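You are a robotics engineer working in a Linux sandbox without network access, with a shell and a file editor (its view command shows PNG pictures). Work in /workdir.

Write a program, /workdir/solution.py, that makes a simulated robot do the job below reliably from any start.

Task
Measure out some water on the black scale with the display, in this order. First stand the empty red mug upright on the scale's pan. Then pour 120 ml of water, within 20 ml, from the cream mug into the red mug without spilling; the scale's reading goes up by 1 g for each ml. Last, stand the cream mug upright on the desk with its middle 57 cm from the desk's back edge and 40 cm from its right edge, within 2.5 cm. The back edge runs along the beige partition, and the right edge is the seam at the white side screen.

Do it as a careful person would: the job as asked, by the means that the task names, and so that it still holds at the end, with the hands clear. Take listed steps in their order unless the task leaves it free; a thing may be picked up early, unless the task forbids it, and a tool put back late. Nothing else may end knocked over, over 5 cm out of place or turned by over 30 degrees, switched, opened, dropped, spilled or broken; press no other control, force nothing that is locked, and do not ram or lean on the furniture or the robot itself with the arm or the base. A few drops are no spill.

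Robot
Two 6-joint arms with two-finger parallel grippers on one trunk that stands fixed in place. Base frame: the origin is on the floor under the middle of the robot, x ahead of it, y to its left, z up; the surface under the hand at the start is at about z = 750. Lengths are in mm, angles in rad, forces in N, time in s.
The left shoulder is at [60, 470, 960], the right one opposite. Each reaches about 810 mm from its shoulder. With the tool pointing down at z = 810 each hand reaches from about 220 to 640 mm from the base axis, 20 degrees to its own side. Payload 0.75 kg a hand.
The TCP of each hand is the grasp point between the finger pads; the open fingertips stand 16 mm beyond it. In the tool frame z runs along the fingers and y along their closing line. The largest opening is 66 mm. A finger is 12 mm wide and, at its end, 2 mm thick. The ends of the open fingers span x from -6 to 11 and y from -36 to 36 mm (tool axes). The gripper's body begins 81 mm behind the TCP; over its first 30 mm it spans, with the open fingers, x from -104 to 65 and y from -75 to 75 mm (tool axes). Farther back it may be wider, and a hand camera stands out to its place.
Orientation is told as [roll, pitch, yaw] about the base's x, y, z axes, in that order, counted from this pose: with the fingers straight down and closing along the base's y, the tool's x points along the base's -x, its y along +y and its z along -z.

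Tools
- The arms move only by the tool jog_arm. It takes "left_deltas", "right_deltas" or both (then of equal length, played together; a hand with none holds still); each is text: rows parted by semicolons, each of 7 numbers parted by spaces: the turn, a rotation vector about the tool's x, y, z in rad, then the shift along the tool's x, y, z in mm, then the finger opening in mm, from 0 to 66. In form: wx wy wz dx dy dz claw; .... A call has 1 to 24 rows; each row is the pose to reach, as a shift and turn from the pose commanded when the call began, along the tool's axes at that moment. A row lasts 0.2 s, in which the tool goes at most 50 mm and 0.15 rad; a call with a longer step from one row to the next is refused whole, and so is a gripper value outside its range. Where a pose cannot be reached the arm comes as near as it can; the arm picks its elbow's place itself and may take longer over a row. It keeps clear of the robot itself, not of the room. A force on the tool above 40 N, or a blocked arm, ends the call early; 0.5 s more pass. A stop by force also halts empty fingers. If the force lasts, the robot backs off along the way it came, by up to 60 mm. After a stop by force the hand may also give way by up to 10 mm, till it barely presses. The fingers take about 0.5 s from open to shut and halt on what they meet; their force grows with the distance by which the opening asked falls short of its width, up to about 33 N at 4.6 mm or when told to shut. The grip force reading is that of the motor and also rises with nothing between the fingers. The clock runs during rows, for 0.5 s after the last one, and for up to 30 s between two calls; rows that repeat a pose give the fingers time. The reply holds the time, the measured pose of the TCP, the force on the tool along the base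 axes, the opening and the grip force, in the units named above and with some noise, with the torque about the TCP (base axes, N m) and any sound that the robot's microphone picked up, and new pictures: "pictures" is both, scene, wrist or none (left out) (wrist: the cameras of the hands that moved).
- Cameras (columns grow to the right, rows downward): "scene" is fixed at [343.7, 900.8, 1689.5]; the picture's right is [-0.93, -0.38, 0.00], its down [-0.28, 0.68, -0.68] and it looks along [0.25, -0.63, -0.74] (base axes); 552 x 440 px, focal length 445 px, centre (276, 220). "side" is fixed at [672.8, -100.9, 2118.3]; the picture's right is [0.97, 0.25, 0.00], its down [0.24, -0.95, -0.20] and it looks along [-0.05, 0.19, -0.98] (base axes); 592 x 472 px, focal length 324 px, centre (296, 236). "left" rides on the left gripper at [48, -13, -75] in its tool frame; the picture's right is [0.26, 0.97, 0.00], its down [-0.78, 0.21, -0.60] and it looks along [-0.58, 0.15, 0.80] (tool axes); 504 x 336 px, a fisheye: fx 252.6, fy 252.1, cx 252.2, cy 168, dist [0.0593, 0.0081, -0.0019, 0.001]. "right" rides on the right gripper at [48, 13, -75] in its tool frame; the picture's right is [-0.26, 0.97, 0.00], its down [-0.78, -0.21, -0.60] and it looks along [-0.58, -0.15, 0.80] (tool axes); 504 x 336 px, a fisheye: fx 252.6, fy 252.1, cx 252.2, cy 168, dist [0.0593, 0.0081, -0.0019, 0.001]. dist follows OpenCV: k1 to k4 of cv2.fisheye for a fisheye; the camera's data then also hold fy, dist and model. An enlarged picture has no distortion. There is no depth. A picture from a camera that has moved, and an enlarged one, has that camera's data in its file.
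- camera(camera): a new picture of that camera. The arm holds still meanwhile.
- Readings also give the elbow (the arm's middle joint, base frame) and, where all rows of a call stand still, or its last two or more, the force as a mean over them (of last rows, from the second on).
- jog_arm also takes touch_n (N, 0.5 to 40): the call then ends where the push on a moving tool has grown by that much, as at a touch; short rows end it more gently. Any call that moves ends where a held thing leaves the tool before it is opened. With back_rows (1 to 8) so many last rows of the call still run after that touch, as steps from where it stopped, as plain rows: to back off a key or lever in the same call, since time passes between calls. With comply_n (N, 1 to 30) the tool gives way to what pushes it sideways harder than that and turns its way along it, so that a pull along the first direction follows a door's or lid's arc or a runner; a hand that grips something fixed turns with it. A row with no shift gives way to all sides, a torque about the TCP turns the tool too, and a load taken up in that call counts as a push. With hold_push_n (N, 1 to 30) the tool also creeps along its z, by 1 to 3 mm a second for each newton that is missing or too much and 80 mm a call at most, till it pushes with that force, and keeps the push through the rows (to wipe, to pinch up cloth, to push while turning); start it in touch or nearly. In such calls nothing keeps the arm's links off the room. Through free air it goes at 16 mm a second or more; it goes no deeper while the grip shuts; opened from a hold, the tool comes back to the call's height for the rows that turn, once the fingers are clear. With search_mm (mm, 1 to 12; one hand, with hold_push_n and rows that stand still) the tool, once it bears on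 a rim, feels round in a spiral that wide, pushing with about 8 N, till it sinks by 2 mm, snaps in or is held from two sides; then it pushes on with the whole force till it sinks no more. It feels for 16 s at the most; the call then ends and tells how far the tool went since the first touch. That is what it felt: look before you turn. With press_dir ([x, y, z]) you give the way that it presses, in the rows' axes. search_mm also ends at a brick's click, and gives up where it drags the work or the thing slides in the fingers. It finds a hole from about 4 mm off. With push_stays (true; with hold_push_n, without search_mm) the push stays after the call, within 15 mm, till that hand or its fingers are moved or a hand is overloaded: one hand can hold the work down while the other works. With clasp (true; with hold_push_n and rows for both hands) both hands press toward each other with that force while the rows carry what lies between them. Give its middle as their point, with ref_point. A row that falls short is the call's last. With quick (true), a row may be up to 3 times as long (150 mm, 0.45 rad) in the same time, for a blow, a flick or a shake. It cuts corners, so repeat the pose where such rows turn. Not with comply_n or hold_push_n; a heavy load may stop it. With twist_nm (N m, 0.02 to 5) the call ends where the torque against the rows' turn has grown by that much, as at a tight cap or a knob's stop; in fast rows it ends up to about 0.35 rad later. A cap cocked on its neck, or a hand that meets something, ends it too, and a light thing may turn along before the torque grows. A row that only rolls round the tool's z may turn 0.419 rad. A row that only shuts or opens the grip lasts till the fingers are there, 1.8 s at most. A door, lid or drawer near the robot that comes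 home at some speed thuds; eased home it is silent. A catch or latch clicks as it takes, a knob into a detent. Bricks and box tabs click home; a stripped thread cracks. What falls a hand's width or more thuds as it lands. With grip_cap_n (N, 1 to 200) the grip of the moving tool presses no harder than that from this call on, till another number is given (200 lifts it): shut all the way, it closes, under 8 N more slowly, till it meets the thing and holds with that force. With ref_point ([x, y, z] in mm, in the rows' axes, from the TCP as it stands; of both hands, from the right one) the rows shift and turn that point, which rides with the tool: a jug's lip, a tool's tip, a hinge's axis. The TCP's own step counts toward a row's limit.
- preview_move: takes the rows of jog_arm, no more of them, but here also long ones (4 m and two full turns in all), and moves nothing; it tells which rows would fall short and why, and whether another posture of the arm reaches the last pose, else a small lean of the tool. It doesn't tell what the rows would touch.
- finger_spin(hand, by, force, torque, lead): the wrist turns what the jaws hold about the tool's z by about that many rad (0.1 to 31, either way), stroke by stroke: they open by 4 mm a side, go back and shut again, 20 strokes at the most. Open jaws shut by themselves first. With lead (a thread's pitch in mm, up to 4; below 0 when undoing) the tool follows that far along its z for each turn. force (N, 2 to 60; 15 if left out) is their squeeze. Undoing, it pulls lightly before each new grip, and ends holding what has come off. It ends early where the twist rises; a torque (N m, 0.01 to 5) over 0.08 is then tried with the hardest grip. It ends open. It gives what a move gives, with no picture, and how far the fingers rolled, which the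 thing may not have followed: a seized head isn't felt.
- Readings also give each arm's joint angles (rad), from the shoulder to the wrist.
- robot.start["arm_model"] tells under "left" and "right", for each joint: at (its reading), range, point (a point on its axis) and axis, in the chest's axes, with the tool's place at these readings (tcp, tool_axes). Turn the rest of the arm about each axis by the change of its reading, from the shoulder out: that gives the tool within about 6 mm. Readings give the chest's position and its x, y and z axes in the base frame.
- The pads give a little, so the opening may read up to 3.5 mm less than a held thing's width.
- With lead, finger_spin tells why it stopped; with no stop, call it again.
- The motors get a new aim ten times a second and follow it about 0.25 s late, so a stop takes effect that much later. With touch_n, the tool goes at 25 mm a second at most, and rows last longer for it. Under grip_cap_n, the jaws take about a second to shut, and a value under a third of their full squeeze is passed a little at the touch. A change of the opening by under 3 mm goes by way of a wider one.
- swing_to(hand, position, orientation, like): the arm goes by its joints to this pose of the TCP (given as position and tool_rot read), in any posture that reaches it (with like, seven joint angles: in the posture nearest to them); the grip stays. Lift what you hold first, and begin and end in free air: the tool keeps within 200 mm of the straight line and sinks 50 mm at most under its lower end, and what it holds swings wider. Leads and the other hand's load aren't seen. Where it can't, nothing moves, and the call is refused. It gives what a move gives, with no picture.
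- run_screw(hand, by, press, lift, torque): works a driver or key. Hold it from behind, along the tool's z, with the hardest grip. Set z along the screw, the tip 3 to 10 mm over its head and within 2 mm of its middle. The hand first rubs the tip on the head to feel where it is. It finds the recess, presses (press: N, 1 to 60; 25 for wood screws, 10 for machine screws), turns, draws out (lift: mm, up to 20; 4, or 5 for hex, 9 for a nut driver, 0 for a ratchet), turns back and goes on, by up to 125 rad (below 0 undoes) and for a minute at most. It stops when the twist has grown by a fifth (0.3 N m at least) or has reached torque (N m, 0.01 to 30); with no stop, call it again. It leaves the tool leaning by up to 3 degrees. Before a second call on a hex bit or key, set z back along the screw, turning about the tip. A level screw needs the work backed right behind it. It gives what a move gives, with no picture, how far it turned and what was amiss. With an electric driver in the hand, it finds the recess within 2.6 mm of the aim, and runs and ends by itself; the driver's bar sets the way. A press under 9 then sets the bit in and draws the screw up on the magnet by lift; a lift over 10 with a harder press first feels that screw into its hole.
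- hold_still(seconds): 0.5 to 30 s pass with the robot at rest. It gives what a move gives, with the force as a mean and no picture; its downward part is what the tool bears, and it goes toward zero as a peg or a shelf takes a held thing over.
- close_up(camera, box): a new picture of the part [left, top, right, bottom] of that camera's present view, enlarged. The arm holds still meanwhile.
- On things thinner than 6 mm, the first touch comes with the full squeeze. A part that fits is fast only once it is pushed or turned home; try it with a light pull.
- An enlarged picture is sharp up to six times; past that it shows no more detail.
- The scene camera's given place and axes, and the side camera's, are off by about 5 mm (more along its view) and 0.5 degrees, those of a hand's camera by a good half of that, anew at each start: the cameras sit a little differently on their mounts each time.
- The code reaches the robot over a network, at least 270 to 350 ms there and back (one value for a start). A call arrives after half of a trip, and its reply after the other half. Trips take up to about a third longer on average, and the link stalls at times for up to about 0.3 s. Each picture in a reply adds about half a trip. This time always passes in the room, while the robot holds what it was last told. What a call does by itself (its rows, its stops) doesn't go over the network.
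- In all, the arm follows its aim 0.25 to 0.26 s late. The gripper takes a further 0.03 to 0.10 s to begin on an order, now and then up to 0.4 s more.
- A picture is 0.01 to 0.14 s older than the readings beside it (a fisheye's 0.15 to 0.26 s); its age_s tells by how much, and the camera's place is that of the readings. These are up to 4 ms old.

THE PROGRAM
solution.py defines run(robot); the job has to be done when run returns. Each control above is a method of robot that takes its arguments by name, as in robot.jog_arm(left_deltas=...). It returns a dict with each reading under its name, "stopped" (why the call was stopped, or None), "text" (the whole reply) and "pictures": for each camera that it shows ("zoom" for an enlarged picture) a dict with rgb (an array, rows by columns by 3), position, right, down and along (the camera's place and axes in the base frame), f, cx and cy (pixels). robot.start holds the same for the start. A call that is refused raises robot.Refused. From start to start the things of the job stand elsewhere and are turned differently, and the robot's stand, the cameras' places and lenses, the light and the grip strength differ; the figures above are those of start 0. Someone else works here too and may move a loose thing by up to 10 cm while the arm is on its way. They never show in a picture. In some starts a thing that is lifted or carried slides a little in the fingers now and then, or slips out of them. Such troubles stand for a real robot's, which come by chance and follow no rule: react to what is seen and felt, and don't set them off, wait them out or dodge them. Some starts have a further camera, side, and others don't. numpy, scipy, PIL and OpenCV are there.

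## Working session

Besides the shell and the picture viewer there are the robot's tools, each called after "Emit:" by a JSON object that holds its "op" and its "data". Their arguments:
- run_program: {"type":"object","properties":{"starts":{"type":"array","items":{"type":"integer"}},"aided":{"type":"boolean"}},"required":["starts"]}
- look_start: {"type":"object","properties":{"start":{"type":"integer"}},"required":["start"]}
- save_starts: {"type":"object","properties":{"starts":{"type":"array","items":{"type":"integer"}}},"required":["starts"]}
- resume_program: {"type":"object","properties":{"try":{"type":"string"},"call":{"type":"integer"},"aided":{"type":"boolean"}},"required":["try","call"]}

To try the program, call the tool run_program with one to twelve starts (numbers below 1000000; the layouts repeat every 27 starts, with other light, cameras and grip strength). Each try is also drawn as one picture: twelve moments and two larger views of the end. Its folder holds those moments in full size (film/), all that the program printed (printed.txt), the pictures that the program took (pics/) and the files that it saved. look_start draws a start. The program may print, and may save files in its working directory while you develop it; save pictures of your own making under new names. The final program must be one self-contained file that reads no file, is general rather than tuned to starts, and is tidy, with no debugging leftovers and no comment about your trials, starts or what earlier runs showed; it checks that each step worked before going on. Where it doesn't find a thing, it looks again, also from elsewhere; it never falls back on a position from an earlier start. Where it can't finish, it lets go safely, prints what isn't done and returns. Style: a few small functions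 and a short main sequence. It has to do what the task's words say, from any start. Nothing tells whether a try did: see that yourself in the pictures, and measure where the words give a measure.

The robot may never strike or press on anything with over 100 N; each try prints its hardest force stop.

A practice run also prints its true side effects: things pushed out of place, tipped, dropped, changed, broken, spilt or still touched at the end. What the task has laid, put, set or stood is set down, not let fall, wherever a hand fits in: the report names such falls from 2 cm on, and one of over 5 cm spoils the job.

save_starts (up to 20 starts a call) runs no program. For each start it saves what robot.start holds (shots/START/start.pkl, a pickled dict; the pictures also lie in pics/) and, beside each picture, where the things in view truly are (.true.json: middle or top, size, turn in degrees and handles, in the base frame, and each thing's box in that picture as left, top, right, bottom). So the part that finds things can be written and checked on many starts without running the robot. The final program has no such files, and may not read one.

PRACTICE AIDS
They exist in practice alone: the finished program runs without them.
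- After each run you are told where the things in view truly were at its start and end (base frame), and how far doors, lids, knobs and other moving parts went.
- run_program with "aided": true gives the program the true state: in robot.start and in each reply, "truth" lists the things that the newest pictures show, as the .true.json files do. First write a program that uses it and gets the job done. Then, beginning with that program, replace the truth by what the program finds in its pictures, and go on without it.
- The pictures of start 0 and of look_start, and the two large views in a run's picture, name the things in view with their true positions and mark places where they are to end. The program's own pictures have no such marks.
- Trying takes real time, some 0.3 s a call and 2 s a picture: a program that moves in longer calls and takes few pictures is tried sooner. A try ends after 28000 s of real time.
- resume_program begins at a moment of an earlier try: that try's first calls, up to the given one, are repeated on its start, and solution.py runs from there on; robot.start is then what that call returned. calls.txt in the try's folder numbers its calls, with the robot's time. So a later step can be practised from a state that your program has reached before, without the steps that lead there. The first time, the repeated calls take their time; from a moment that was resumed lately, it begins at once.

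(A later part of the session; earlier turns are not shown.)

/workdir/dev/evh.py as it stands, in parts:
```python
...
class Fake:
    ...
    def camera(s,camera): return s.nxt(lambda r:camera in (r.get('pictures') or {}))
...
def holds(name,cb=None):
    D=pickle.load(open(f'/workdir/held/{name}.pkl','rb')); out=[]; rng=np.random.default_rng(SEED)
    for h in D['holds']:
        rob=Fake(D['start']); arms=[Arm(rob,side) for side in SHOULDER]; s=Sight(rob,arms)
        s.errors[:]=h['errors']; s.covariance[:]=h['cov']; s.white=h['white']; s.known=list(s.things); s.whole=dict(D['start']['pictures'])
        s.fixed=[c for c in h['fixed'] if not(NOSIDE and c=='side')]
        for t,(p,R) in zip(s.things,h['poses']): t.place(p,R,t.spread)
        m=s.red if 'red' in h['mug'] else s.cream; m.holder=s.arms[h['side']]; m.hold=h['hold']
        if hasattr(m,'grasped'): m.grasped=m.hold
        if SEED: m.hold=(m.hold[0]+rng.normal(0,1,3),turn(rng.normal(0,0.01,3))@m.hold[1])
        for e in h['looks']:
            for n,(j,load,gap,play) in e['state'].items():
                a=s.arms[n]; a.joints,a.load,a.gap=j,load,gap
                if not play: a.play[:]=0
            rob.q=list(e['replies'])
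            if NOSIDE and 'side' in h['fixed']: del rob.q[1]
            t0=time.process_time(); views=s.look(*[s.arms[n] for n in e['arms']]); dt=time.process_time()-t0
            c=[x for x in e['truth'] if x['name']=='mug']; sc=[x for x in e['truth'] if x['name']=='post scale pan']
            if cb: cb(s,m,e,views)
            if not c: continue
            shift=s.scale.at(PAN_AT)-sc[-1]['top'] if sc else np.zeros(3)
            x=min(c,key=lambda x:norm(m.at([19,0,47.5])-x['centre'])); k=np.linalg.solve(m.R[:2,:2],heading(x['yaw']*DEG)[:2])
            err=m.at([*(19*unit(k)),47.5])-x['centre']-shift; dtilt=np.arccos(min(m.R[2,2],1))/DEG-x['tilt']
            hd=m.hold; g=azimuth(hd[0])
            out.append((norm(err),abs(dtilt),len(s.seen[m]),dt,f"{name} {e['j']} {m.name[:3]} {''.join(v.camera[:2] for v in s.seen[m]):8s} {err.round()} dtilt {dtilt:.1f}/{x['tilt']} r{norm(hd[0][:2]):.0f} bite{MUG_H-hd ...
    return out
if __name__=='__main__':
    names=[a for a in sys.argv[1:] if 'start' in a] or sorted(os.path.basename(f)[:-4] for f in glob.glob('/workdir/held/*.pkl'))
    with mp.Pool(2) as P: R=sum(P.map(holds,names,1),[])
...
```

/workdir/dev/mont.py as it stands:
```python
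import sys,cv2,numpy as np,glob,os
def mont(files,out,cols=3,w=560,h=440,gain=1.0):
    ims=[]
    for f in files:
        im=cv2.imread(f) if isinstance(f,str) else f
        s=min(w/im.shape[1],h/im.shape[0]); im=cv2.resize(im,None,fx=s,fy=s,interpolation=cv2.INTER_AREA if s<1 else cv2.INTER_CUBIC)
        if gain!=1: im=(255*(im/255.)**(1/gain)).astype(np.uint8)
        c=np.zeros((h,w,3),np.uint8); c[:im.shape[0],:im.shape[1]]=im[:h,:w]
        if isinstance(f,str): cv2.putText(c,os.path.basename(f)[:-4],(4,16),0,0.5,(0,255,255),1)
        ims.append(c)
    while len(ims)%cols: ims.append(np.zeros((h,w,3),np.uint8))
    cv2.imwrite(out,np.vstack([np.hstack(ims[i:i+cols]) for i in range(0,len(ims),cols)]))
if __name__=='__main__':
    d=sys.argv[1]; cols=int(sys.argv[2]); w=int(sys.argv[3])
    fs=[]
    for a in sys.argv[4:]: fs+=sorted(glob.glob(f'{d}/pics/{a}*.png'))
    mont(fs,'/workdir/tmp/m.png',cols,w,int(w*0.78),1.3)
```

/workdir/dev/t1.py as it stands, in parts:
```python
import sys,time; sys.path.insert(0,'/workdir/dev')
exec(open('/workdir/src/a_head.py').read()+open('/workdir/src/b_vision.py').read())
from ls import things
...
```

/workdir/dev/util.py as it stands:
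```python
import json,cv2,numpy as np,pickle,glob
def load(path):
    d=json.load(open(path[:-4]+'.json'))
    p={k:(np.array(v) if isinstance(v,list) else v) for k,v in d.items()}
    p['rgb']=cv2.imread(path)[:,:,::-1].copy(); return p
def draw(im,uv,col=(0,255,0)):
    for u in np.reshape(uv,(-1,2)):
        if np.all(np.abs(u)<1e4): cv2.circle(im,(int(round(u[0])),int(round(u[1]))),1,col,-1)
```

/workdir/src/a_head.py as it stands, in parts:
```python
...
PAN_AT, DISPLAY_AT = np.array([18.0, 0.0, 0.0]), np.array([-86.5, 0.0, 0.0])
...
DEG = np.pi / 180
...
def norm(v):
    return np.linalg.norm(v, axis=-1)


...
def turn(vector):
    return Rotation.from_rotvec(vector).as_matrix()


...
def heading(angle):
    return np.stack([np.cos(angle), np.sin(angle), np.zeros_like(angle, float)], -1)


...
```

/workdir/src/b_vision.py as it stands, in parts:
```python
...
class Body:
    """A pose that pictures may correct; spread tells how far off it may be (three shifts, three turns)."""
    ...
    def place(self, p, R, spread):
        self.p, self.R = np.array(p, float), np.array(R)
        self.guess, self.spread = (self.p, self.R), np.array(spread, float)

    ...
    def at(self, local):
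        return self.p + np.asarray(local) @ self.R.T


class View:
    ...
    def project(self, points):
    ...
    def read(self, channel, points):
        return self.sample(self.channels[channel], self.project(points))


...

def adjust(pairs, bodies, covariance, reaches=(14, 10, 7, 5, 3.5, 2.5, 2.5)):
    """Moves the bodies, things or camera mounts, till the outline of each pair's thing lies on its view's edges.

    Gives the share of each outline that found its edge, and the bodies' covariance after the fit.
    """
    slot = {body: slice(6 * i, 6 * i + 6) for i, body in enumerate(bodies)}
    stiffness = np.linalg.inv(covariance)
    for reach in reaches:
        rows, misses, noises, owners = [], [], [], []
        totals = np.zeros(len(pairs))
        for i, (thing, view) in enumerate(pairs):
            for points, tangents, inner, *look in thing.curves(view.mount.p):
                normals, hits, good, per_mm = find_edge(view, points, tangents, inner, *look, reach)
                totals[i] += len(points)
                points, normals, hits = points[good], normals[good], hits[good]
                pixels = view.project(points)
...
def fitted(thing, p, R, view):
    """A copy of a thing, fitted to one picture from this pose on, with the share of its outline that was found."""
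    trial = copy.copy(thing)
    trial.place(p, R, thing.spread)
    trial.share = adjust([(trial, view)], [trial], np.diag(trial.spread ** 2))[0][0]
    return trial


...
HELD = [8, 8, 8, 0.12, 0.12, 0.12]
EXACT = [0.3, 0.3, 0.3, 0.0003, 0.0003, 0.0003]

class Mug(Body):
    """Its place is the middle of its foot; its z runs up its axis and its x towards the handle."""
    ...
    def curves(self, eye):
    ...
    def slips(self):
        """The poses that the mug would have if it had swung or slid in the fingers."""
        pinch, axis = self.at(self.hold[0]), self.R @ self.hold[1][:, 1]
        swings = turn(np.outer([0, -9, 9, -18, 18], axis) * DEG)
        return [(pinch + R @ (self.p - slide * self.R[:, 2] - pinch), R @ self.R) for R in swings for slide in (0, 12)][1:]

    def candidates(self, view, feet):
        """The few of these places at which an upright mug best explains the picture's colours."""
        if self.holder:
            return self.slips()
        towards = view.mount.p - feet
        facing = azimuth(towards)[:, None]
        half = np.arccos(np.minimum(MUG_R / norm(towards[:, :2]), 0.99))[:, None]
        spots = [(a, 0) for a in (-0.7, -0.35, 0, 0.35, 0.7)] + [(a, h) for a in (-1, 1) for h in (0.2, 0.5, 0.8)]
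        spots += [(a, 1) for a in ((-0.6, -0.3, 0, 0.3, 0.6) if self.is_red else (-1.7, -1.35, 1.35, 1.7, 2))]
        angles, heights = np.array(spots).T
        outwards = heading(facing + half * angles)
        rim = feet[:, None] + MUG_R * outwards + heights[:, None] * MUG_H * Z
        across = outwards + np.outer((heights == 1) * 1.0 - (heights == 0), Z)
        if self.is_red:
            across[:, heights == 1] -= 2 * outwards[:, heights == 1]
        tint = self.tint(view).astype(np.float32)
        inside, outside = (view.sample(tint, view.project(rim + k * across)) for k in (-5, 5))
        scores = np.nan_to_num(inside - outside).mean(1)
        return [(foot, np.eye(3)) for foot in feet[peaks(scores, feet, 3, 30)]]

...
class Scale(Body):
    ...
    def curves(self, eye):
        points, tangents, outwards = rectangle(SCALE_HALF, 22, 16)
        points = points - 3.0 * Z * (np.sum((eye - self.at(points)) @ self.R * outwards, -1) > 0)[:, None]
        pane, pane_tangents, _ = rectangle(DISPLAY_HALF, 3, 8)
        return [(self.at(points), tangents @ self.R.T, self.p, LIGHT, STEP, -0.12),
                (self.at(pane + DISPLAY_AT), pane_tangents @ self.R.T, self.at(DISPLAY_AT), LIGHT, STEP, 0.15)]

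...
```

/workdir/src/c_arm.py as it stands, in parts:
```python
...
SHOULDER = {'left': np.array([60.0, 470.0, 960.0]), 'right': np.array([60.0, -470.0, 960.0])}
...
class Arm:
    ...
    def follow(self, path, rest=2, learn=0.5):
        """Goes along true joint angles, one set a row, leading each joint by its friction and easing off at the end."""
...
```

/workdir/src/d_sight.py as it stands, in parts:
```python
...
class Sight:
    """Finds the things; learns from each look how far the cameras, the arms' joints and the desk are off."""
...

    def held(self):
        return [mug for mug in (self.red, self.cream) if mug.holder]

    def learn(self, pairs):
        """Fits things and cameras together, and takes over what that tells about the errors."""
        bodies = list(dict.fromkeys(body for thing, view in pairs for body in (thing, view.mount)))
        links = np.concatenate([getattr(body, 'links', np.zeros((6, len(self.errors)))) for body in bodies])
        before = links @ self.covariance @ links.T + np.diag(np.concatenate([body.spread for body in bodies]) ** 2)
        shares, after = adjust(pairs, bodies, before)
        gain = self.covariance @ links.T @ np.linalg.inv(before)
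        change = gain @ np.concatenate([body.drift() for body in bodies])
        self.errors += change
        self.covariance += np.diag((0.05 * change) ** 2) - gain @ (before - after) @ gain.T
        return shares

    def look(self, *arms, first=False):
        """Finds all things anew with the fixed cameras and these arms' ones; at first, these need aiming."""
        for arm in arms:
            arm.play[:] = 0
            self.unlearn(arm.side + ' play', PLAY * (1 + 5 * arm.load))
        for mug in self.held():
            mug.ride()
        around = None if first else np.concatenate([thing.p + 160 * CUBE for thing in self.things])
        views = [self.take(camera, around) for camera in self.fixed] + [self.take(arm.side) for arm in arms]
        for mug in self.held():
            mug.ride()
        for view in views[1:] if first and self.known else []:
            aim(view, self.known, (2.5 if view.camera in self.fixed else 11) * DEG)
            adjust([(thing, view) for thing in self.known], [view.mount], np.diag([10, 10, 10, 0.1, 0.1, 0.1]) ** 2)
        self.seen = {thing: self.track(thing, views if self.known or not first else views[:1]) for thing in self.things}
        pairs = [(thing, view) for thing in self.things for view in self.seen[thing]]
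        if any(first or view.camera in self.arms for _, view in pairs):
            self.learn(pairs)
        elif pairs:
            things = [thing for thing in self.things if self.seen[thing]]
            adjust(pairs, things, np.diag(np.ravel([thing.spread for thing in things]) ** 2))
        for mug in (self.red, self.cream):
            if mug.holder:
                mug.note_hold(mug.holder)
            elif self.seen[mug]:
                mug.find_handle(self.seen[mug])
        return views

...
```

```bash
cd /workdir/dev; cat > p1.py <<'E'
_track=Sight.track
LOOSE=np.array([2,2,2,0.01,0.01,0.01])
def joint(mug,pose,views):
    trial=copy.copy(mug); trial.place(*pose,HELD)
    vs=[copy.copy(v) for v in views]
    for v in vs: v.mount=Body(v.mount.p,v.mount.R,LOOSE if v.camera in SHOULDER else EXACT)
    bodies=[trial]+[v.mount for v in vs]
    sh=adjust([(trial,v) for v in vs],bodies,np.diag(np.ravel([b.spread for b in bodies])**2))[0]
    return trial,sh
def track(s,mug,views):
    if not getattr(mug,'holder',None): return _track(s,mug,views)
    res=[joint(mug,pose,views) for pose in [(mug.p,mug.R),*mug.slips()]]
    d=[(norm(t.at([0,0,60])-mug.at([0,0,60])),np.arccos(min(t.R[:,2]@mug.R[:,2],1))/DEG) for t,sh in res]
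    merit=[sh.sum()-0.004*a-0.004*b for (t,sh),(a,b) in zip(res,d)]
    k=int(np.argmax(merit)); t,sh=res[k]
    s.dbg=f'k{k} '+str((sh*100).round().astype(int))+' '+' '.join(f'{sh.sum():.2f}@{a:.0f},{b:.0f}' for (t,sh),(a,b) in zip(res,d))
    mug.place(t.p,t.R,HELD)
    return [v for v,x in zip(views,sh) if x>0.25]
Sight.track=track
E
sed -i 's/gap{m.holder.gap}"))/gap{m.holder.gap} {getattr(s,"dbg","")}"))/; s/{getattr(s,"dbg","")}/{getattr(s,chr(100)+chr(98)+chr(103),str())}/' evh.py
export OMP_NUM_THREADS=1; time PATCH=p1.py python evh.py all 030_start4 030_start11 026_start2 029_start3 | sed -E 's/ y-?[0-9]+,-?[0-9]+ gap[0-9.]+//; s/0.._start//' | cut -c1-230
```

```text
4 58 red scsile   [-1. -1.  2.] dtilt -0.0/3 r34 bite21 lean-14 roll4 k5 [61 44 51] 1.56@4,2 1.55@4,2 1.47@4,2 1.53@4,2 1.56@4,2 1.57@4,2 1.48@4,3 1.35@4,3 1.55@4,2 1.53@4,3
4 63 red scle     [-3.  1.  1.] dtilt 0.2/4 r33 bite9 lean-17 roll4 k5 [57 17 57] 1.24@13,2 1.28@14,3 1.22@13,2 1.24@13,2 1.28@14,3 1.31@14,3 1.16@12,1 1.18@13,2 0.49@4,17 1.26@15,4
4 91 cre scsile   [-1. -2. -1.] dtilt -0.8/5 r37 bite20 lean33 roll11 k6 [63 65 35] 1.58@2,4 1.56@1,4 1.61@2,5 0.72@10,7 1.55@2,4 1.53@1,4 1.63@2,5 0.71@14,10 1.49@2,4 1.52@1,4
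4 100 cre scsileri [ 0. -1.  0.] dtilt -0.6/2 r38 bite17 lean34 roll11 k0 [58 50 30 33] 1.71@2,1 1.71@2,1 1.69@2,1 1.03@11,4 1.70@2,1 1.67@2,1 1.68@2,1 0.77@14,11 1.69@2,2 1.67@2,2
4 115 cre scsileri [-0.  0. -0.] dtilt -1.2/34 r37 bite17 lean33 roll12 k2 [74 66 28 38] 2.02@2,1 2.02@1,1 2.05@2,1 1.74@2,1 2.03@1,1 2.03@1,1 1.93@2,1 0.68@19,14 2.03@1,1 2.02@1,1
4 122 cre scsileri [-1.  1. -1.] dtilt -1.9/40 r37 bite18 lean34 roll12 k2 [67 67 28 39] 1.98@1,0 1.97@1,0 2.01@1,0 0.90@9,7 1.96@1,0 1.97@1,0 1.94@1,1 0.72@18,15 1.96@1,1 1.97@1,1
4 129 cre scsileri [-1.  1. -1.] dtilt -1.8/40 r36 bite18 lean34 roll11 k6 [67 67 27 40] 1.95@1,0 1.96@1,0 1.98@1,1 0.76@10,7 1.92@1,0 1.92@1,0 2.01@1,1 0.69@17,14 1.92@1,0 1.92@1,0
4 136 cre scsiri   [-1.  1. -2.] dtilt -1.3/53 r39 bite18 lean31 roll9 k0 [52 73 14 38] 1.77@3,3 1.69@4,4 1.70@4,5 1.04@4,9 1.75@3,3 1.29@7,1 1.63@4,6 1.07@4,10 1.72@3,3 0.84@8,8
4 149 cre scsiri   [-1.  1. -1.] dtilt -1.7/52 r38 bite18 lean31 roll10 k0 [63 72 23 28] 1.86@2,0 1.86@2,0 1.83@2,0 1.27@6,7 1.74@2,0 1.82@2,0 1.56@2,2 0.84@6,9 1.77@2,1 0.81@10,13
4 156 cre scsiri   [-1.  1. -2.] dtilt -1.4/55 r38 bite18 lean30 roll10 k4 [68 73 20 27] 1.88@1,1 1.88@1,1 1.83@2,1 1.08@4,8 1.88@1,0 1.76@2,1 1.58@1,5 1.18@2,6 1.75@1,0 0.86@7,12
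4 163 cre scsiri   [-0.  1. -1.] dtilt -1.0/47 r38 bite17 lean30 roll10 k4 [64 62 25 49] 1.99@1,0 1.99@1,0 1.96@1,1 1.76@2,1 2.00@1,0 2.00@1,0 1.85@1,1 1.55@2,2 1.92@1,0 0.72@4,8
4 170 cre scsileri [-2.  0. -1.] dtilt 1.2/64 r38 bite19 lean27 roll10 k1 [72 52 30 32] 1.86@1,3 1.86@1,3 1.83@2,4 1.09@4,4 1.69@1,1 1.72@1,1 1.11@3,8 0.99@4,10 1.69@1,1 1.04@3,12
4 183 cre scsile   [-2.  1. -0.] dtilt 2.6/62 r39 bite20 lean26 roll10 k0 [65 48 26 19] 1.58@1,1 1.53@3,1 1.56@1,2 1.18@2,3 1.54@2,4 1.55@3,2 0.91@3,8 0.69@4,11 1.54@2,4 0.84@6,12
4 190 cre scsileri [-0.  0.  0.] dtilt 1.4/67 r39 bite19 lean28 roll11 k0 [79 48 28 37] 1.92@2,0 1.44@2,4 1.76@2,1 1.09@2,7 1.64@3,4 1.86@2,1 0.90@2,9 0.79@2,11 1.55@2,4 0.93@6,14
4 203 cre scsileri [-1.  1.  1.] dtilt -0.4/68 r37 bite19 lean28 roll9 k1 [68 48 26 50] 1.70@3,1 1.92@2,1 1.90@3,1 1.15@1,4 1.63@3,2 1.67@2,2 0.80@3,10 0.41@11,17 1.58@2,3 0.93@16,21
4 210 cre scsileri [-0.  0.  0.] dtilt 1.5/70 r40 bite17 lean26 roll8 k1 [79 45 28 40] 1.86@2,2 1.92@1,4 1.91@1,4 1.21@1,7 1.57@2,1 1.70@2,1 1.72@1,6 0.97@3,12 1.61@2,1 0.66@10,15
4 223 cre scsiri   [-0.  0.  1.] dtilt 1.0/70 r37 bite20 lean26 roll6 k5 [69 54 25 49] 1.96@4,2 1.96@4,2 1.93@4,2 1.30@4,4 1.83@4,2 1.97@3,1 1.06@4,8 0.48@17,22 1.75@2,3 1.31@4,7
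4 230 cre scsiri   [-0.  0.  1.] dtilt -0.0/72 r37 bite19 lean27 roll7 k2 [72 48 24 50] 1.94@2,2 1.90@2,1 1.94@1,2 1.24@2,5 1.80@2,2 1.91@2,0 1.72@1,3 0.39@16,19 1.73@3,2 0.89@6,15
4 237 cre scsileri [-1.  1.  0.] dtilt 0.1/71 r39 bite17 lean26 roll9 k1 [71 54 29 46] 1.99@2,1 1.99@2,1 1.85@2,2 1.37@2,4 1.69@2,2 1.94@3,1 1.78@2,3 0.49@13,20 1.85@4,2 1.84@5,2
4 244 cre scsiri   [-0.  1. -1.] dtilt -0.1/66 r38 bite20 lean27 roll7 k4 [76 56 21 47] 1.98@4,2 1.99@4,2 1.81@4,3 0.86@1,9 2.01@4,1 1.87@4,0 1.80@4,4 0.60@7,15 1.74@5,2 0.61@14,19
4 257 cre scsileri [-0.  0.  1.] dtilt 0.3/71 r38 bite18 lean26 roll8 k0 [74 61 28 47] 2.10@1,1 1.99@1,1 1.92@2,2 1.90@2,2 1.63@1,2 1.87@2,1 1.75@2,3 0.53@12,16 1.50@1,2 0.77@7,14
4 264 cre scsiri   [-0.  1.  0.] dtilt 0.7/65 r38 bite19 lean26 roll7 k4 [76 55 19 60] 2.03@2,1 2.04@2,1 2.09@2,2 1.73@2,3 2.11@2,1 2.04@2,0 2.07@2,2 0.70@4,15 1.95@3,1 0.76@4,16
4 271 cre scsiri   [ 0.  1. -1.] dtilt 0.3/67 r38 bite20 lean27 roll7 k0 [79 52 25 54] 2.11@1,1 2.09@1,1 1.99@1,2 2.00@1,2 1.75@1,2 1.89@2,0 1.85@0,3 0.72@4,12 1.80@2,1 0.48@15,18
4 278 cre scsiri   [0. 1. 0.] dtilt 1.1/68 r38 bite20 lean26 roll6 k1 [82 44 22 60] 2.07@1,3 2.09@1,3 1.92@1,4 1.91@1,4 1.84@1,1 1.88@2,1 1.87@1,5 0.90@4,12 1.72@1,2 0.59@13,14
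4 294 cre scsile   [-1. -2.  1.] dtilt -0.7/3 r37 bite18 lean25 roll8 k8 [62 58 29] 1.44@4,1 1.47@4,1 1.35@4,1 1.45@4,1 1.25@5,1 1.45@5,1 1.37@4,2 1.33@4,2 1.49@4,1 1.44@5,1
11 65 red scsile   [-1.  3.  2.] dtilt -0.2/4 r33 bite-1 lean-3 roll-1 k5 [70 64 53] 1.85@24,3 1.86@24,3 1.82@23,4 1.84@24,4 1.84@24,3 1.88@24,3 1.05@11,22 1.14@13,22 1.83@24,3 1.83@24,3
11 72 red scle     [-1. -0.  4.] dtilt -0.9/15 r33 bite-0 lean-4 roll-1 k2 [38  7 65] 1.07@2,1 1.06@1,1 1.09@2,1 1.08@1,1 1.02@1,0 1.01@1,0 1.09@2,2 0.55@8,8 1.05@1,1 0.56@9,10
11 77 red scsile   [-2.  1.  1.] dtilt -0.1/1 r33 bite-0 lean-3 roll-1 k1 [47 32 58] 1.28@3,0 1.36@3,0 1.30@3,0 1.30@3,0 1.34@3,1 1.36@3,1 1.30@3,1 1.28@3,1 1.34@3,1 1.31@4,2
11 104 cre scsile   [-2.  0. -1.] dtilt 0.8/1 r34 bite21 lean-0 roll-1 k5 [48 55 66] 1.63@6,1 1.67@6,1 1.64@6,2 1.67@6,2 1.64@6,1 1.69@6,1 1.65@5,2 1.65@6,2 1.64@6,1 1.66@6,1
11 113 cre scsileri [-0.  2. -0.] dtilt 0.5/2 r34 bite20 lean2 roll-0 k1 [30 30 59 31] 1.45@3,2 1.50@4,2 1.44@3,2 1.40@3,2 1.38@3,3 1.43@4,3 1.36@2,2 1.38@3,1 1.40@4,3 1.40@4,3
11 127 cre scsileri [-0.  1. -1.] dtilt -1.6/33 r33 bite17 lean3 roll1 k1 [58 51 51 49] 2.06@4,3 2.09@4,3 1.94@3,2 1.95@4,2 2.02@4,3 2.03@4,3 1.90@3,2 1.88@3,2 2.00@4,3 2.01@5,3
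11 134 cre scsileri [-1.  1. -1.] dtilt -2.0/48 r32 bite17 lean3 roll1 k1 [51 49 49 46] 1.93@4,1 1.95@4,1 1.86@3,1 1.87@4,1 1.95@4,2 1.93@4,2 1.75@3,0 1.75@3,0 1.92@4,2 1.91@5,2
11 147 cre scsileri [-1.  1. -0.] dtilt -1.4/48 r33 bite18 lean3 roll1 k8 [57 61 43 46] 2.02@3,1 2.01@4,1 1.97@3,0 1.97@3,0 2.00@4,1 2.02@4,1 1.87@3,0 1.89@3,0 2.07@4,1 2.06@4,1
11 154 cre scsileri [ 0.  2. -1.] dtilt -1.7/50 r33 bite17 lean3 roll1 k5 [61 58 49 38] 1.97@4,1 1.97@4,1 1.91@3,1 1.87@3,0 1.98@4,1 2.06@4,1 1.76@3,0 1.75@3,0 2.00@4,1 2.00@5,1
11 169 cre scsile   [-0. -1.  1.] dtilt -0.6/3 r34 bite18 lean4 roll-0 k8 [69 51 49] 1.60@1,2 1.60@2,2 1.59@1,1 1.57@1,1 1.68@2,2 1.69@2,2 1.43@1,1 1.50@1,1 1.69@2,2 1.67@2,2
2 59 red sile     [-2.  1. -2.] dtilt -0.1/5 r40 bite10 lean39 roll7 k2 [25 56 47] 1.20@6,5 1.22@6,5 1.27@6,6 1.26@6,6 1.16@6,5 1.11@6,4 1.23@6,7 1.24@7,7 0.50@13,11 0.49@12,11
2 64 red scsile   [-1. -0. -0.] dtilt 0.7/0 r39 bite10 lean39 roll5 k0 [70 41 44] 1.56@4,1 1.53@4,1 1.55@4,2 1.53@4,2 1.53@4,1 1.42@3,0 1.49@4,2 1.50@4,2 1.49@3,0 1.40@3,1
2 95 cre scsiri   [-3. -4. -6.] dtilt 0.1/2 r36 bite15 lean-13 roll3 k0 [41 43 50] 1.34@6,3 1.29@6,3 1.28@6,3 1.29@6,3 1.20@6,3 1.20@6,3 1.18@6,3 1.28@6,3 0.78@6,16 1.10@5,3
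2 100 cre scsiri   [-2. -1. -2.] dtilt -1.1/2 r35 bite14 lean-13 roll3 k8 [61 55 28] 1.34@3,0 1.37@3,0 1.38@3,1 1.37@3,1 1.39@3,1 1.39@4,1 1.40@3,1 1.42@3,1 1.44@3,4 1.34@4,3
2 127 cre sile     [-2. -1. -1.] dtilt -1.0/6 r40 bite9 lean40 roll6 k3 [20 55 34] 1.05@4,5 1.07@5,5 1.08@4,6 1.09@5,6 1.02@5,3 0.75@7,8 0.92@5,10 0.87@11,9 0.76@6,7 0.77@9,12
2 136 cre scsileri [ 0. -2.  1.] dtilt 0.0/1 r40 bite9 lean39 roll4 k5 [53 49 41 48] 1.83@4,2 1.61@6,2 1.85@4,2 1.60@7,2 1.91@4,2 1.91@4,2 1.83@4,3 0.89@13,8 1.88@4,1 1.84@4,1
2 152 cre sileri   [ 1. -0. -0.] dtilt -0.4/33 r39 bite8 lean39 roll5 k0 [18 50 35 64] 1.67@3,1 1.63@3,1 1.67@4,2 0.88@12,2 1.58@3,1 1.48@2,1 1.53@5,2 0.78@19,20 1.50@2,1 0.86@10,17
2 159 cre sileri   [ 1. -0. -0.] dtilt 0.2/47 r42 bite7 lean38 roll2 k0 [11 59 29 61] 1.60@3,1 1.35@3,2 1.58@4,2 1.08@7,5 1.59@3,1 1.56@3,1 1.14@4,6 0.54@13,16 1.52@3,1 0.87@7,16
2 173 cre siri     [ 1.  1. -1.] dtilt -1.5/48 r37 bite12 lean39 roll2 k0 [12 56 25 62] 1.56@5,3 1.23@1,3 1.56@5,3 0.90@5,5 1.49@7,4 1.51@3,3 0.77@8,10 0.47@12,14 1.49@5,4 0.78@7,17
2 180 cre sileri   [ 1. -1. -2.] dtilt -0.3/50 r41 bite6 lean38 roll2 k9 [14 57 26 53] 1.41@3,2 1.38@7,3 1.31@5,3 1.30@6,3 1.40@3,1 1.44@6,0 1.21@4,5 0.91@9,5 1.17@2,3 1.50@6,1
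2 187 cre sileri   [ 2. -1. -2.] dtilt 0.3/50 r41 bite7 lean38 roll2 k5 [14 50 33 47] 1.35@2,1 1.19@2,4 1.35@3,2 1.01@2,4 1.38@4,3 1.44@2,0 0.71@3,6 0.46@7,18 1.16@8,6 0.64@5,16
2 203 cre scsile   [-1. -2. -1.] dtilt -0.2/2 r40 bite9 lean37 roll4 k9 [56 52 40] 1.39@3,1 0.82@7,4 1.40@3,2 0.99@8,5 1.46@3,1 1.42@3,1 0.92@9,7 0.77@12,9 1.43@4,1 1.48@3,1
3 58 red scsile   [-2. -2. -1.] dtilt 1.0/0 r36 bite20 lean1 roll0 k4 [57 50 70] 1.74@7,2 1.76@8,1 1.74@8,2 1.72@8,2 1.77@7,1 1.76@8,1 1.11@14,14 1.16@16,13 1.76@7,1 1.74@7,1
3 63 red scsile   [-3.  0.  1.] dtilt 0.4/1 r34 bite20 lean1 roll0 k2 [49 36 82] 1.61@4,1 1.59@4,1 1.67@4,1 1.64@4,1 1.59@4,1 1.59@4,1 0.97@11,13 0.72@11,12 1.59@4,1 1.61@4,1
3 90 cre scsile   [-1. -1.  0.] dtilt -0.7/2 r39 bite18 lean-0 roll-0 k4 [29 33 66] 1.25@4,1 1.21@4,1 1.15@4,1 1.14@4,1 1.28@4,1 1.27@4,1 1.05@4,1 0.75@10,13 1.27@4,1 1.27@4,1
3 100 cre scleri   [ 1. -1.  3.] dtilt -0.8/4 r39 bite-4 lean2 roll-1 k1 [55 18 69 59] 1.88@23,2 2.01@24,2 1.76@23,2 1.94@24,2 0.80@6,3 1.98@24,2 0.67@11,19 1.92@24,2 0.67@5,12 1.97@24,3
3 161 cre scsile   [-1. -2. -2.] dtilt -0.7/3 r39 bite-8 lean1 roll-1 k5 [37 35 64] 1.32@28,1 1.30@29,2 1.25@27,1 1.18@29,1 1.10@21,4 1.36@29,2 0.65@12,4 1.17@28,1 0.55@6,10 1.33@29,2
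3 186 cre scsile   [-1. -2. -1.] dtilt 0.5/1 r40 bite18 lean0 roll-0 k9 [54 49 56] 1.53@4,1 1.49@5,1 1.42@4,0 1.39@5,0 1.50@4,1 1.58@4,1 1.33@5,0 0.87@16,7 1.50@4,1 1.59@4,1
3 196 cre scleri   [0. 0. 2.] dtilt -1.1/3 r39 bite17 lean2 roll-1 k0 [52 23 63 55] 1.93@6,2 1.92@6,2 1.86@6,2 1.88@6,2 1.89@6,2 1.86@6,2 1.86@6,2 1.87@6,2 1.86@6,3 1.82@6,3
3 211 cre scsileri [-0.  1.  2.] dtilt -0.8/34 r38 bite16 lean3 roll0 k8 [51 50 56 59] 2.14@4,1 2.13@4,1 2.12@4,0 2.10@4,0 2.15@4,1 2.14@4,1 2.11@4,0 2.09@4,0 2.16@4,1 2.13@4,1
3 218 cre scsileri [-0.  0.  1.] dtilt -1.7/48 r38 bite15 lean3 roll0 k2 [47 63 53 50] 2.09@3,0 2.10@3,0 2.13@3,0 2.13@3,0 2.04@3,1 2.02@3,1 2.11@3,0 2.08@3,0 1.96@3,1 1.92@3,1
3 231 cre scsileri [-0. -0.  1.] dtilt -1.5/48 r37 bite15 lean3 roll0 k5 [45 61 57 48] 2.07@3,0 2.06@3,0 2.04@3,0 2.04@3,0 2.10@3,0 2.12@3,0 2.08@3,1 2.04@3,1 2.12@3,0 2.10@3,0
3 238 cre scsileri [0. 0. 3.] dtilt -1.3/50 r38 bite14 lean3 roll0 k3 [42 66 61 54] 2.20@2,0 2.20@2,0 2.21@2,0 2.24@2,0 2.22@2,0 2.21@2,0 2.22@2,0 2.15@2,0 2.20@2,1 2.18@2,1
3 254 cre scsile   [-1. -2. -1.] dtilt -0.8/4 r39 bite9 lean5 roll-1 k5 [46 36 55] 1.35@7,2 1.36@8,3 1.27@6,2 1.27@7,2 1.35@7,3 1.37@8,3 1.18@5,2 1.16@6,2 1.28@7,3 1.27@8,3
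59 mean [2.08, 0.85, 3.25, 1.06] p90 [3.2 1.7 4.  1.3] p99 [5.6 2.2 4.  1.4] max [8.1 2.6 4.  1.4]
real	0m34.768s
user	1m1.253s
sys	0m1.900s
```

```bash
cd /workdir; python - <<'E'
p='src/b_vision.py'; s=open(p).read()
s=s.replace('''def adjust(pairs, bodies, covariance, reaches=(14, 10, 7, 5, 3.5, 2.5, 2.5)):''','''def adjust(pairs, bodies, covariance=None):''')
s=s.replace('''    stiffness = np.linalg.inv(covariance)
    for reach in reaches:''','''    stiffness = np.linalg.inv(spreads(bodies) if covariance is None else covariance)
    for reach in (14, 10, 7, 5, 3.5, 2.5, 2.5):''')
s=s.replace('''def adjust(pairs''','''def spreads(bodies):
    return np.diag(np.concatenate([body.spread for body in bodies]) ** 2)


def adjust(pairs''')
s=s.replace("adjust([(trial, view)], [trial], np.diag(trial.spread ** 2))[0][0]","adjust([(trial, view)], [trial])[0][0]")
s=s.replace('''        """The poses that the mug would have if it had swung or slid in the fingers."""''','''        """The mug's pose, and the ones that it would have if it had swung or slid in the fingers."""''')
s=s.replace('''        swings = turn(np.outer([0, -9, 9, -18, 18], axis) * DEG)
        return [(pinch + R @ (self.p - slide * self.R[:, 2] - pinch), R @ self.R) for R in swings for slide in (0, 12)][1:]
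''','''        return [(pinch + R @ (self.p - slide * self.R[:, 2] - pinch), R @ self.R)
                for R in turn(np.outer([0, -11, 11], axis) * DEG) for slide in (0, 11, 24)]
''')
s=s.replace('''        if self.holder:
            return self.slips()
''','')
s=s.replace("EXACT = [0.3","LOOSE = [2, 2, 2, 0.01, 0.01, 0.01]\nEXACT = [0.3")
open(p,'w').write(s)
p='src/d_sight.py'; s=open(p).read()
s=s.replace('''    def held(self):''','''    def follow(self, mug, views):
        """Finds a held mug in all views at once, also if it has slipped; gives the views that agree on it."""
        finds = []
        for pose in mug.slips():
            trial, copies = copy.copy(mug), [copy.copy(view) for view in views]
            trial.place(*pose, HELD)
            for view in copies:
                view.mount = Body(view.mount.p, view.mount.R, LOOSE if view.camera in self.arms else EXACT)
            shares = adjust([(trial, view) for view in copies], [trial] + [view.mount for view in copies])[0]
            moved = norm(trial.at(60 * Z) - mug.at(60 * Z)) + norm(trial.R[:, 2] - mug.R[:, 2]) / DEG
            finds.append((shares.sum() - moved / 250, trial, shares))
        _, best, shares = max(finds, key=lambda find: find[0])
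        if shares.max() > 0.25:
            mug.place(best.p, best.R, HELD)
        return [view for view, share in zip(views, shares) if share > 0.25]

    def held(self):''')
s=s.replace("links.T + np.diag(np.concatenate([body.spread for body in bodies]) ** 2)","links.T + spreads(bodies)")
s=s.replace('''        self.seen = {thing: self.track(thing, views if self.known or not first else views[:1]) for thing in self.things}
''','''        for thing in self.things:
            find = self.follow if thing in self.held() else self.track
            self.seen[thing] = find(thing, views if self.known or not first else views[:1])
''')
s=s.replace('''            things = [thing for thing in self.things if self.seen[thing]]
            adjust(pairs, things, np.diag(np.ravel([thing.spread for thing in things]) ** 2))
''','''            adjust(pairs, [thing for thing in self.things if self.seen[thing]])
''')
open(p,'w').write(s)
E
grep -n "views\[:1\]" -B3 -A3 src/d_sight.py; cd dev; export OMP_NUM_THREADS=1; time python evh.py; time python evh.py noside
```

```text
140-            adjust([(thing, view) for thing in self.known], [view.mount], np.diag([10, 10, 10, 0.1, 0.1, 0.1]) ** 2)
141-        for thing in self.things:
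142-            find = self.follow if thing in self.held() else self.track
143:            self.seen[thing] = find(thing, views if self.known or not first else views[:1])
144-        pairs = [(thing, view) for thing in self.things for view in self.seen[thing]]
145-        if any(first or view.camera in self.arms for _, view in pairs):
146-            self.learn(pairs)
026_start2 95 cre scsiri   [-3. -4. -6.] dtilt 0.1/2 r36 bite15 lean-13 roll3 y3,2 gap4.4 
255 mean [2.02, 0.82, 3.39, 0.95] p90 [3.2 1.5 4.  1.2] p99 [4.8 2.1 4.  1.3] max [8.1 2.4 4.  1.3]
026_start1 63 red scle     [-3.  3.  5.] dtilt -1.6/2 r35 bite18 lean30 roll6 y1,13 gap8.0 
026_start1 93 cre scri     [-4. -6. -1.] dtilt 1.3/2 r37 bite16 lean-26 roll2 y-1,7 gap7.6 
026_start1 98 cre scri     [-5. -4. -0.] dtilt -1.7/2 r38 bite16 lean-26 roll2 y-1,7 gap7.6 
026_start1 179 cre ri       [-2. -4.  3.] dtilt 0.1/43 r32 bite1 lean32 roll4 y-3,2 gap4.8 
026_start16 64 red le       [-0. -2. -0.] dtilt 0.3/10 r34 bite12 lean-34 roll4 y-1,8 gap6.8 
026_start16 102 cre scri     [-0. -6. -3.] dtilt 1.5/1 r36 bite18 lean-13 roll3 y1,9 gap3.8 
026_start16 134 cre le       [-1. -4. -1.] dtilt -0.3/9 r34 bite11 lean36 roll3 y1,6 gap7.6 
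026_start2 95 cre scri     [-2. -6. -6.] dtilt 0.9/2 r35 bite15 lean-13 roll4 y3,3 gap4.4 
026_start2 127 cre le       [-1. -1. -1.] dtilt -2.7/6 r40 bite7 lean43 roll6 y2,10 gap7.7 
026_start27 96 cre scri     [-1. -8. -4.] dtilt -1.2/7 r34 bite13 lean-30 roll3 y-1,8 gap7.6 
026_start27 102 cre scri     [-4. -9. -4.] dtilt -0.3/1 r35 bite12 lean-30 roll3 y-1,8 gap7.6 
026_start27 129 cre scle     [-4. -7. -2.] dtilt -1.5/2 r33 bite12 lean44 roll3 y-2,2 gap9.4 
029_start3 90 cre le       [-2. -6.  0.] dtilt -1.8/2 r38 bite19 lean-0 roll1 y-1,-2 gap4.6 
030_start14 106 cre scleri   [  1. -11.   1.] dtilt -0.1/1 r37 bite21 lean13 roll1 y-0,5 gap4.2 
030_start14 120 cre scleri   [  0. -12.  -1.] dtilt -0.4/33 r38 bite19 lean13 roll1 y-0,4 gap4.2 
030_start14 127 cre scleri   [ 2.  7. -0.] dtilt -0.7/35 r37 bite19 lean13 roll2 y-1,5 gap4.2 
030_start18 113 cre scleri   [ 0. -2.  3.] dtilt -3.5/34 r34 bite18 lean28 roll1 y-3,-4 gap6.7 
030_start4 294 cre scle     [ 2. -5.  9.] dtilt -1.7/3 r38 bite25 lean27 roll5 y-3,5 gap5.0 
030_start9 99 cre scri     [-4. -5. -1.] dtilt -0.3/1 r39 bite20 lean-13 roll1 y-1,9 gap5.6 
030_start9 159 cre scle     [-4. -6.  0.] dtilt -0.4/35 r36 bite11 lean34 roll6 y1,12 gap7.0 
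030_start9 166 cre le       [-2. -5.  1.] dtilt -0.1/48 r34 bite11 lean32 roll6 y0,11 gap7.0 
030_start9 184 cre scle     [-5. -6.  0.] dtilt 1.3/2 r36 bite11 lean31 roll6 y1,13 gap7.0 
255 mean [3.13, 0.86, 2.44, 0.78] p90 [4.9 1.7 3.  1. ] p99 [10.5  2.8  3.   1.1] max [11.6  3.5  3.   1.1]
real	2m5.928s
user	3m54.676s
sys	0m7.233s

real	1m44.410s
user	3m13.179s
sys	0m7.081s
```

```bash
cd /workdir/dev; cat > t15.py <<'E'
import sys; exec(open('/workdir/dev/evh.py').read().replace("if __name__=='__main__':","if 0:"))
from util import draw
from mont import mont
ims=[]; want=[int(a) for a in sys.argv[2:] if a.isdigit()]
def cb(s,m,e,views):
    sc=[x for x in e['truth'] if x['name']=='post scale pan']; c=[x for x in e['truth'] if x['name']=='mug']
    o=f"{e['j']} scale {''.join(v.camera[:2] for v in s.seen[s.scale])} {(s.scale.at(PAN_AT)-sc[-1]['top']).round() if sc else ''}"
    for t in (s.red,s.cream):
        mid=t.at([19,0,47.5]); x=min(c,key=lambda x:norm(mid-x['centre'])); o+=f" {t.name} {''.join(v.camera[:2] for v in s.seen[t])} {(mid-x['centre']).round()}"
    print(o,[ (s.arms[a].play/DEG).round(1) for a in e['arms']])
    if e['j'] in want:
        for v in views:
            im=v.picture['rgb'][:,:,::-1].copy()
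            for t in s.things:
                for cv in t.curves(v.mount.p): draw(im,v.project(cv[0]))
            ims.append(im)
holds(sys.argv[1],cb)
if ims: mont(ims,'/workdir/tmp/m.png',3,620,465,1.3)
E
python t15.py 030_start14 noside 106 120
```

```text
65 scale sc [ 0.  1. -0.] red mug scle [-2.  2.  2.] cream mug lesc [ 1. -0.  1.] [array([-0. , -0.1, -0. ,  0.6, -0.1,  0.2])]
70 scale sc [ 0.  1. -0.] red mug scle [-3.  1.  2.] cream mug sc [-1.  0.  1.] [array([ 0. ,  0.1, -0.1,  0.1, -0.3, -0.1])]
97 scale sc [ 0.  5. -0.] red mug sc [-1.  4.  0.] cream mug scle [ 3.  1. -4.] [array([ 0.2,  0.5, -0. , -0.3,  0.1, -0.2])]
106 scale scri [ 1. 14. -0.] red mug leri [1. 6. 0.] cream mug scleri [3. 6. 1.] [array([-0.2,  0.1,  0.2, -0.4, -0.3,  0.2]), array([ 0. , -0.1, -0. ,  0.4, -0. ,  0.1])]
120 scale  [ 1. 14. -0.] red mug lescri [-1.  4.  0.] cream mug scleri [ 2.  4. -2.] [array([-0.1,  0.8, -0.4,  0.4,  0.4,  0.2]), array([ 0. ,  0. ,  0. ,  0. ,  0.1, -0.1])]
127 scale ri [ 0. -3. -0.] red mug lescri [-1.  4.  1.] cream mug scleri [ 3.  5. -1.] [array([-0.1,  0.9, -0.4,  0.3,  0.3,  0.4]), array([ 0. , -0. ,  0. , -0. ,  0.1, -0. ])]
134 scale scri [ 0.  2. -0.] red mug scri [-1.  4.  1.] cream mug scleri [2. 3. 1.] [array([ 0.3,  0.5, -0.2,  0.1,  0.3, -0.2]), array([ 0. , -0. , -0. , -0.1,  0.1, -0.1])]
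149 scale sc [ 0.  0. -0.] red mug  [-1.  4.  1.] cream mug scle [ 2.  0. -1.] [array([-0. ,  0.3, -0. , -0.4,  0.6,  0. ])]
```

View /workdir/tmp/m.png

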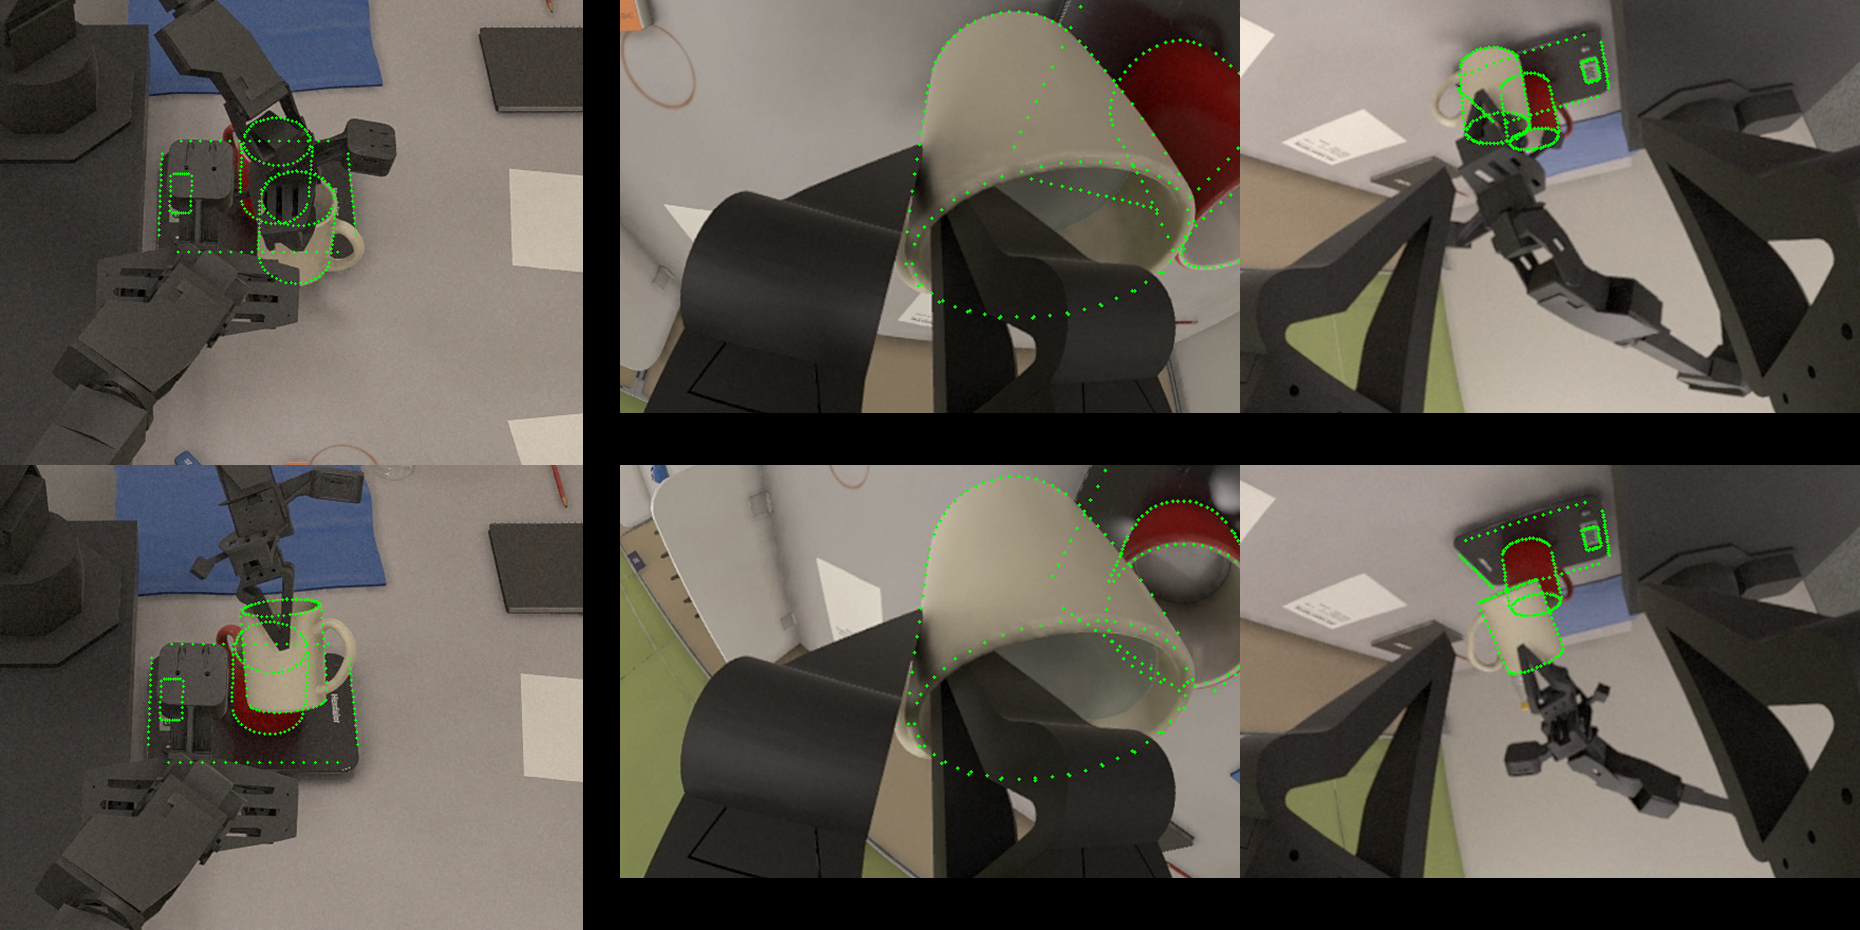

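```bash
cd /workdir/dev; cat > t16.py <<'E'
import sys; exec(open('/workdir/dev/evh.py').read().replace("if __name__=='__main__':","if 0:"))
Sight.follow_=Sight.follow
Mug.slips=lambda m:[(m.p,m.R)]
_l=Sight.learn
def learn(s,pairs):
    sh=_l(s,pairs); s.sh=[(t.name[:3],v.camera[:2],int(x*100)) for (t,v),x in zip(pairs,sh)]; return sh
Sight.learn=learn
def one(name):
    out=[]; ref={}
    def cb(s,m,e,views):
        sc=[x for x in e['truth'] if x['name']=='post scale pan']; c=[x for x in e['truth'] if x['name']=='mug']
        if sc:
            err=s.scale.at(PAN_AT)-sc[-1]['top']; ref.setdefault('s',err)
            out.append(('sca',norm(err-ref['s']),name,e['j'],[x[1:] for x in s.sh if x[0]=='sca']))
            t=s.red if m is s.cream else s.cream; mid=t.at([0,0,47.5])
            if c:
                d=min(norm(mid+19*heading(x['yaw']*DEG)-x['centre']-ref['s']) for x in c)
                if d<60: out.append((t.name[:3],d,name,e['j'],[x[1:] for x in s.sh if x[0]==t.name[:3]]))
    holds(name,cb); return out
names=sorted(os.path.basename(f)[:-4] for f in glob.glob('/workdir/held/*.pkl'))
with mp.Pool(2) as P: R=sum(P.map(one,names,1),[])
for r in R:
    if r[1]>5: print(r[0],round(r[1]),*r[2:])
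for k in ('sca','red','cre'):
    a=np.array([r[1] for r in R if r[0]==k]); print(k,len(a),a.mean().round(1),np.percentile(a,[90,99]),'unseen',sum(not r[4] for r in R if r[0]==k))
E
export OMP_NUM_THREADS=1; time python t16.py noside; python t16.py
```

```text
multiprocessing.pool.RemoteTraceback: 
"""
Traceback (most recent call last):
  File "/workdir/dev/t16.py", line 19, in one
    holds(name,cb); return out
    ~~~~~^^^^^^^^^
  File "<string>", line 40, in holds
  File "/workdir/dev/t16.py", line 14, in cb
    out.append(('sca',norm(err-ref['s']),name,e['j'],[x[1:] for x in s.sh if x[0]=='sca']))
                                                                     ^^^^
AttributeError: 'Sight' object has no attribute 'sh'
"""

The above exception was the direct cause of the following exception:

Traceback (most recent call last):
  File "/workdir/dev/t16.py", line 21, in <module>
    with mp.Pool(2) as P: R=sum(P.map(one,names,1),[])
                                ~~~~~^^^^^^^^^^^^^
AttributeError: 'Sight' object has no attribute 'sh'

real	1m0.798s
user	1m51.186s
sys	0m6.208s
multiprocessing.pool.RemoteTraceback: 
"""
Traceback (most recent call last):
  File "/workdir/dev/t16.py", line 19, in one
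    holds(name,cb); return out
    ~~~~~^^^^^^^^^
  File "<string>", line 40, in holds
  File "/workdir/dev/t16.py", line 14, in cb
    out.append(('sca',norm(err-ref['s']),name,e['j'],[x[1:] for x in s.sh if x[0]=='sca']))
                                                                     ^^^^
AttributeError: 'Sight' object has no attribute 'sh'
"""

The above exception was the direct cause of the following exception:

Traceback (most recent call last):
  File "/workdir/dev/t16.py", line 21, in <module>
    with mp.Pool(2) as P: R=sum(P.map(one,names,1),[])
                                ~~~~~^^^^^^^^^^^^^
AttributeError: 'Sight' object has no attribute 'sh'
```

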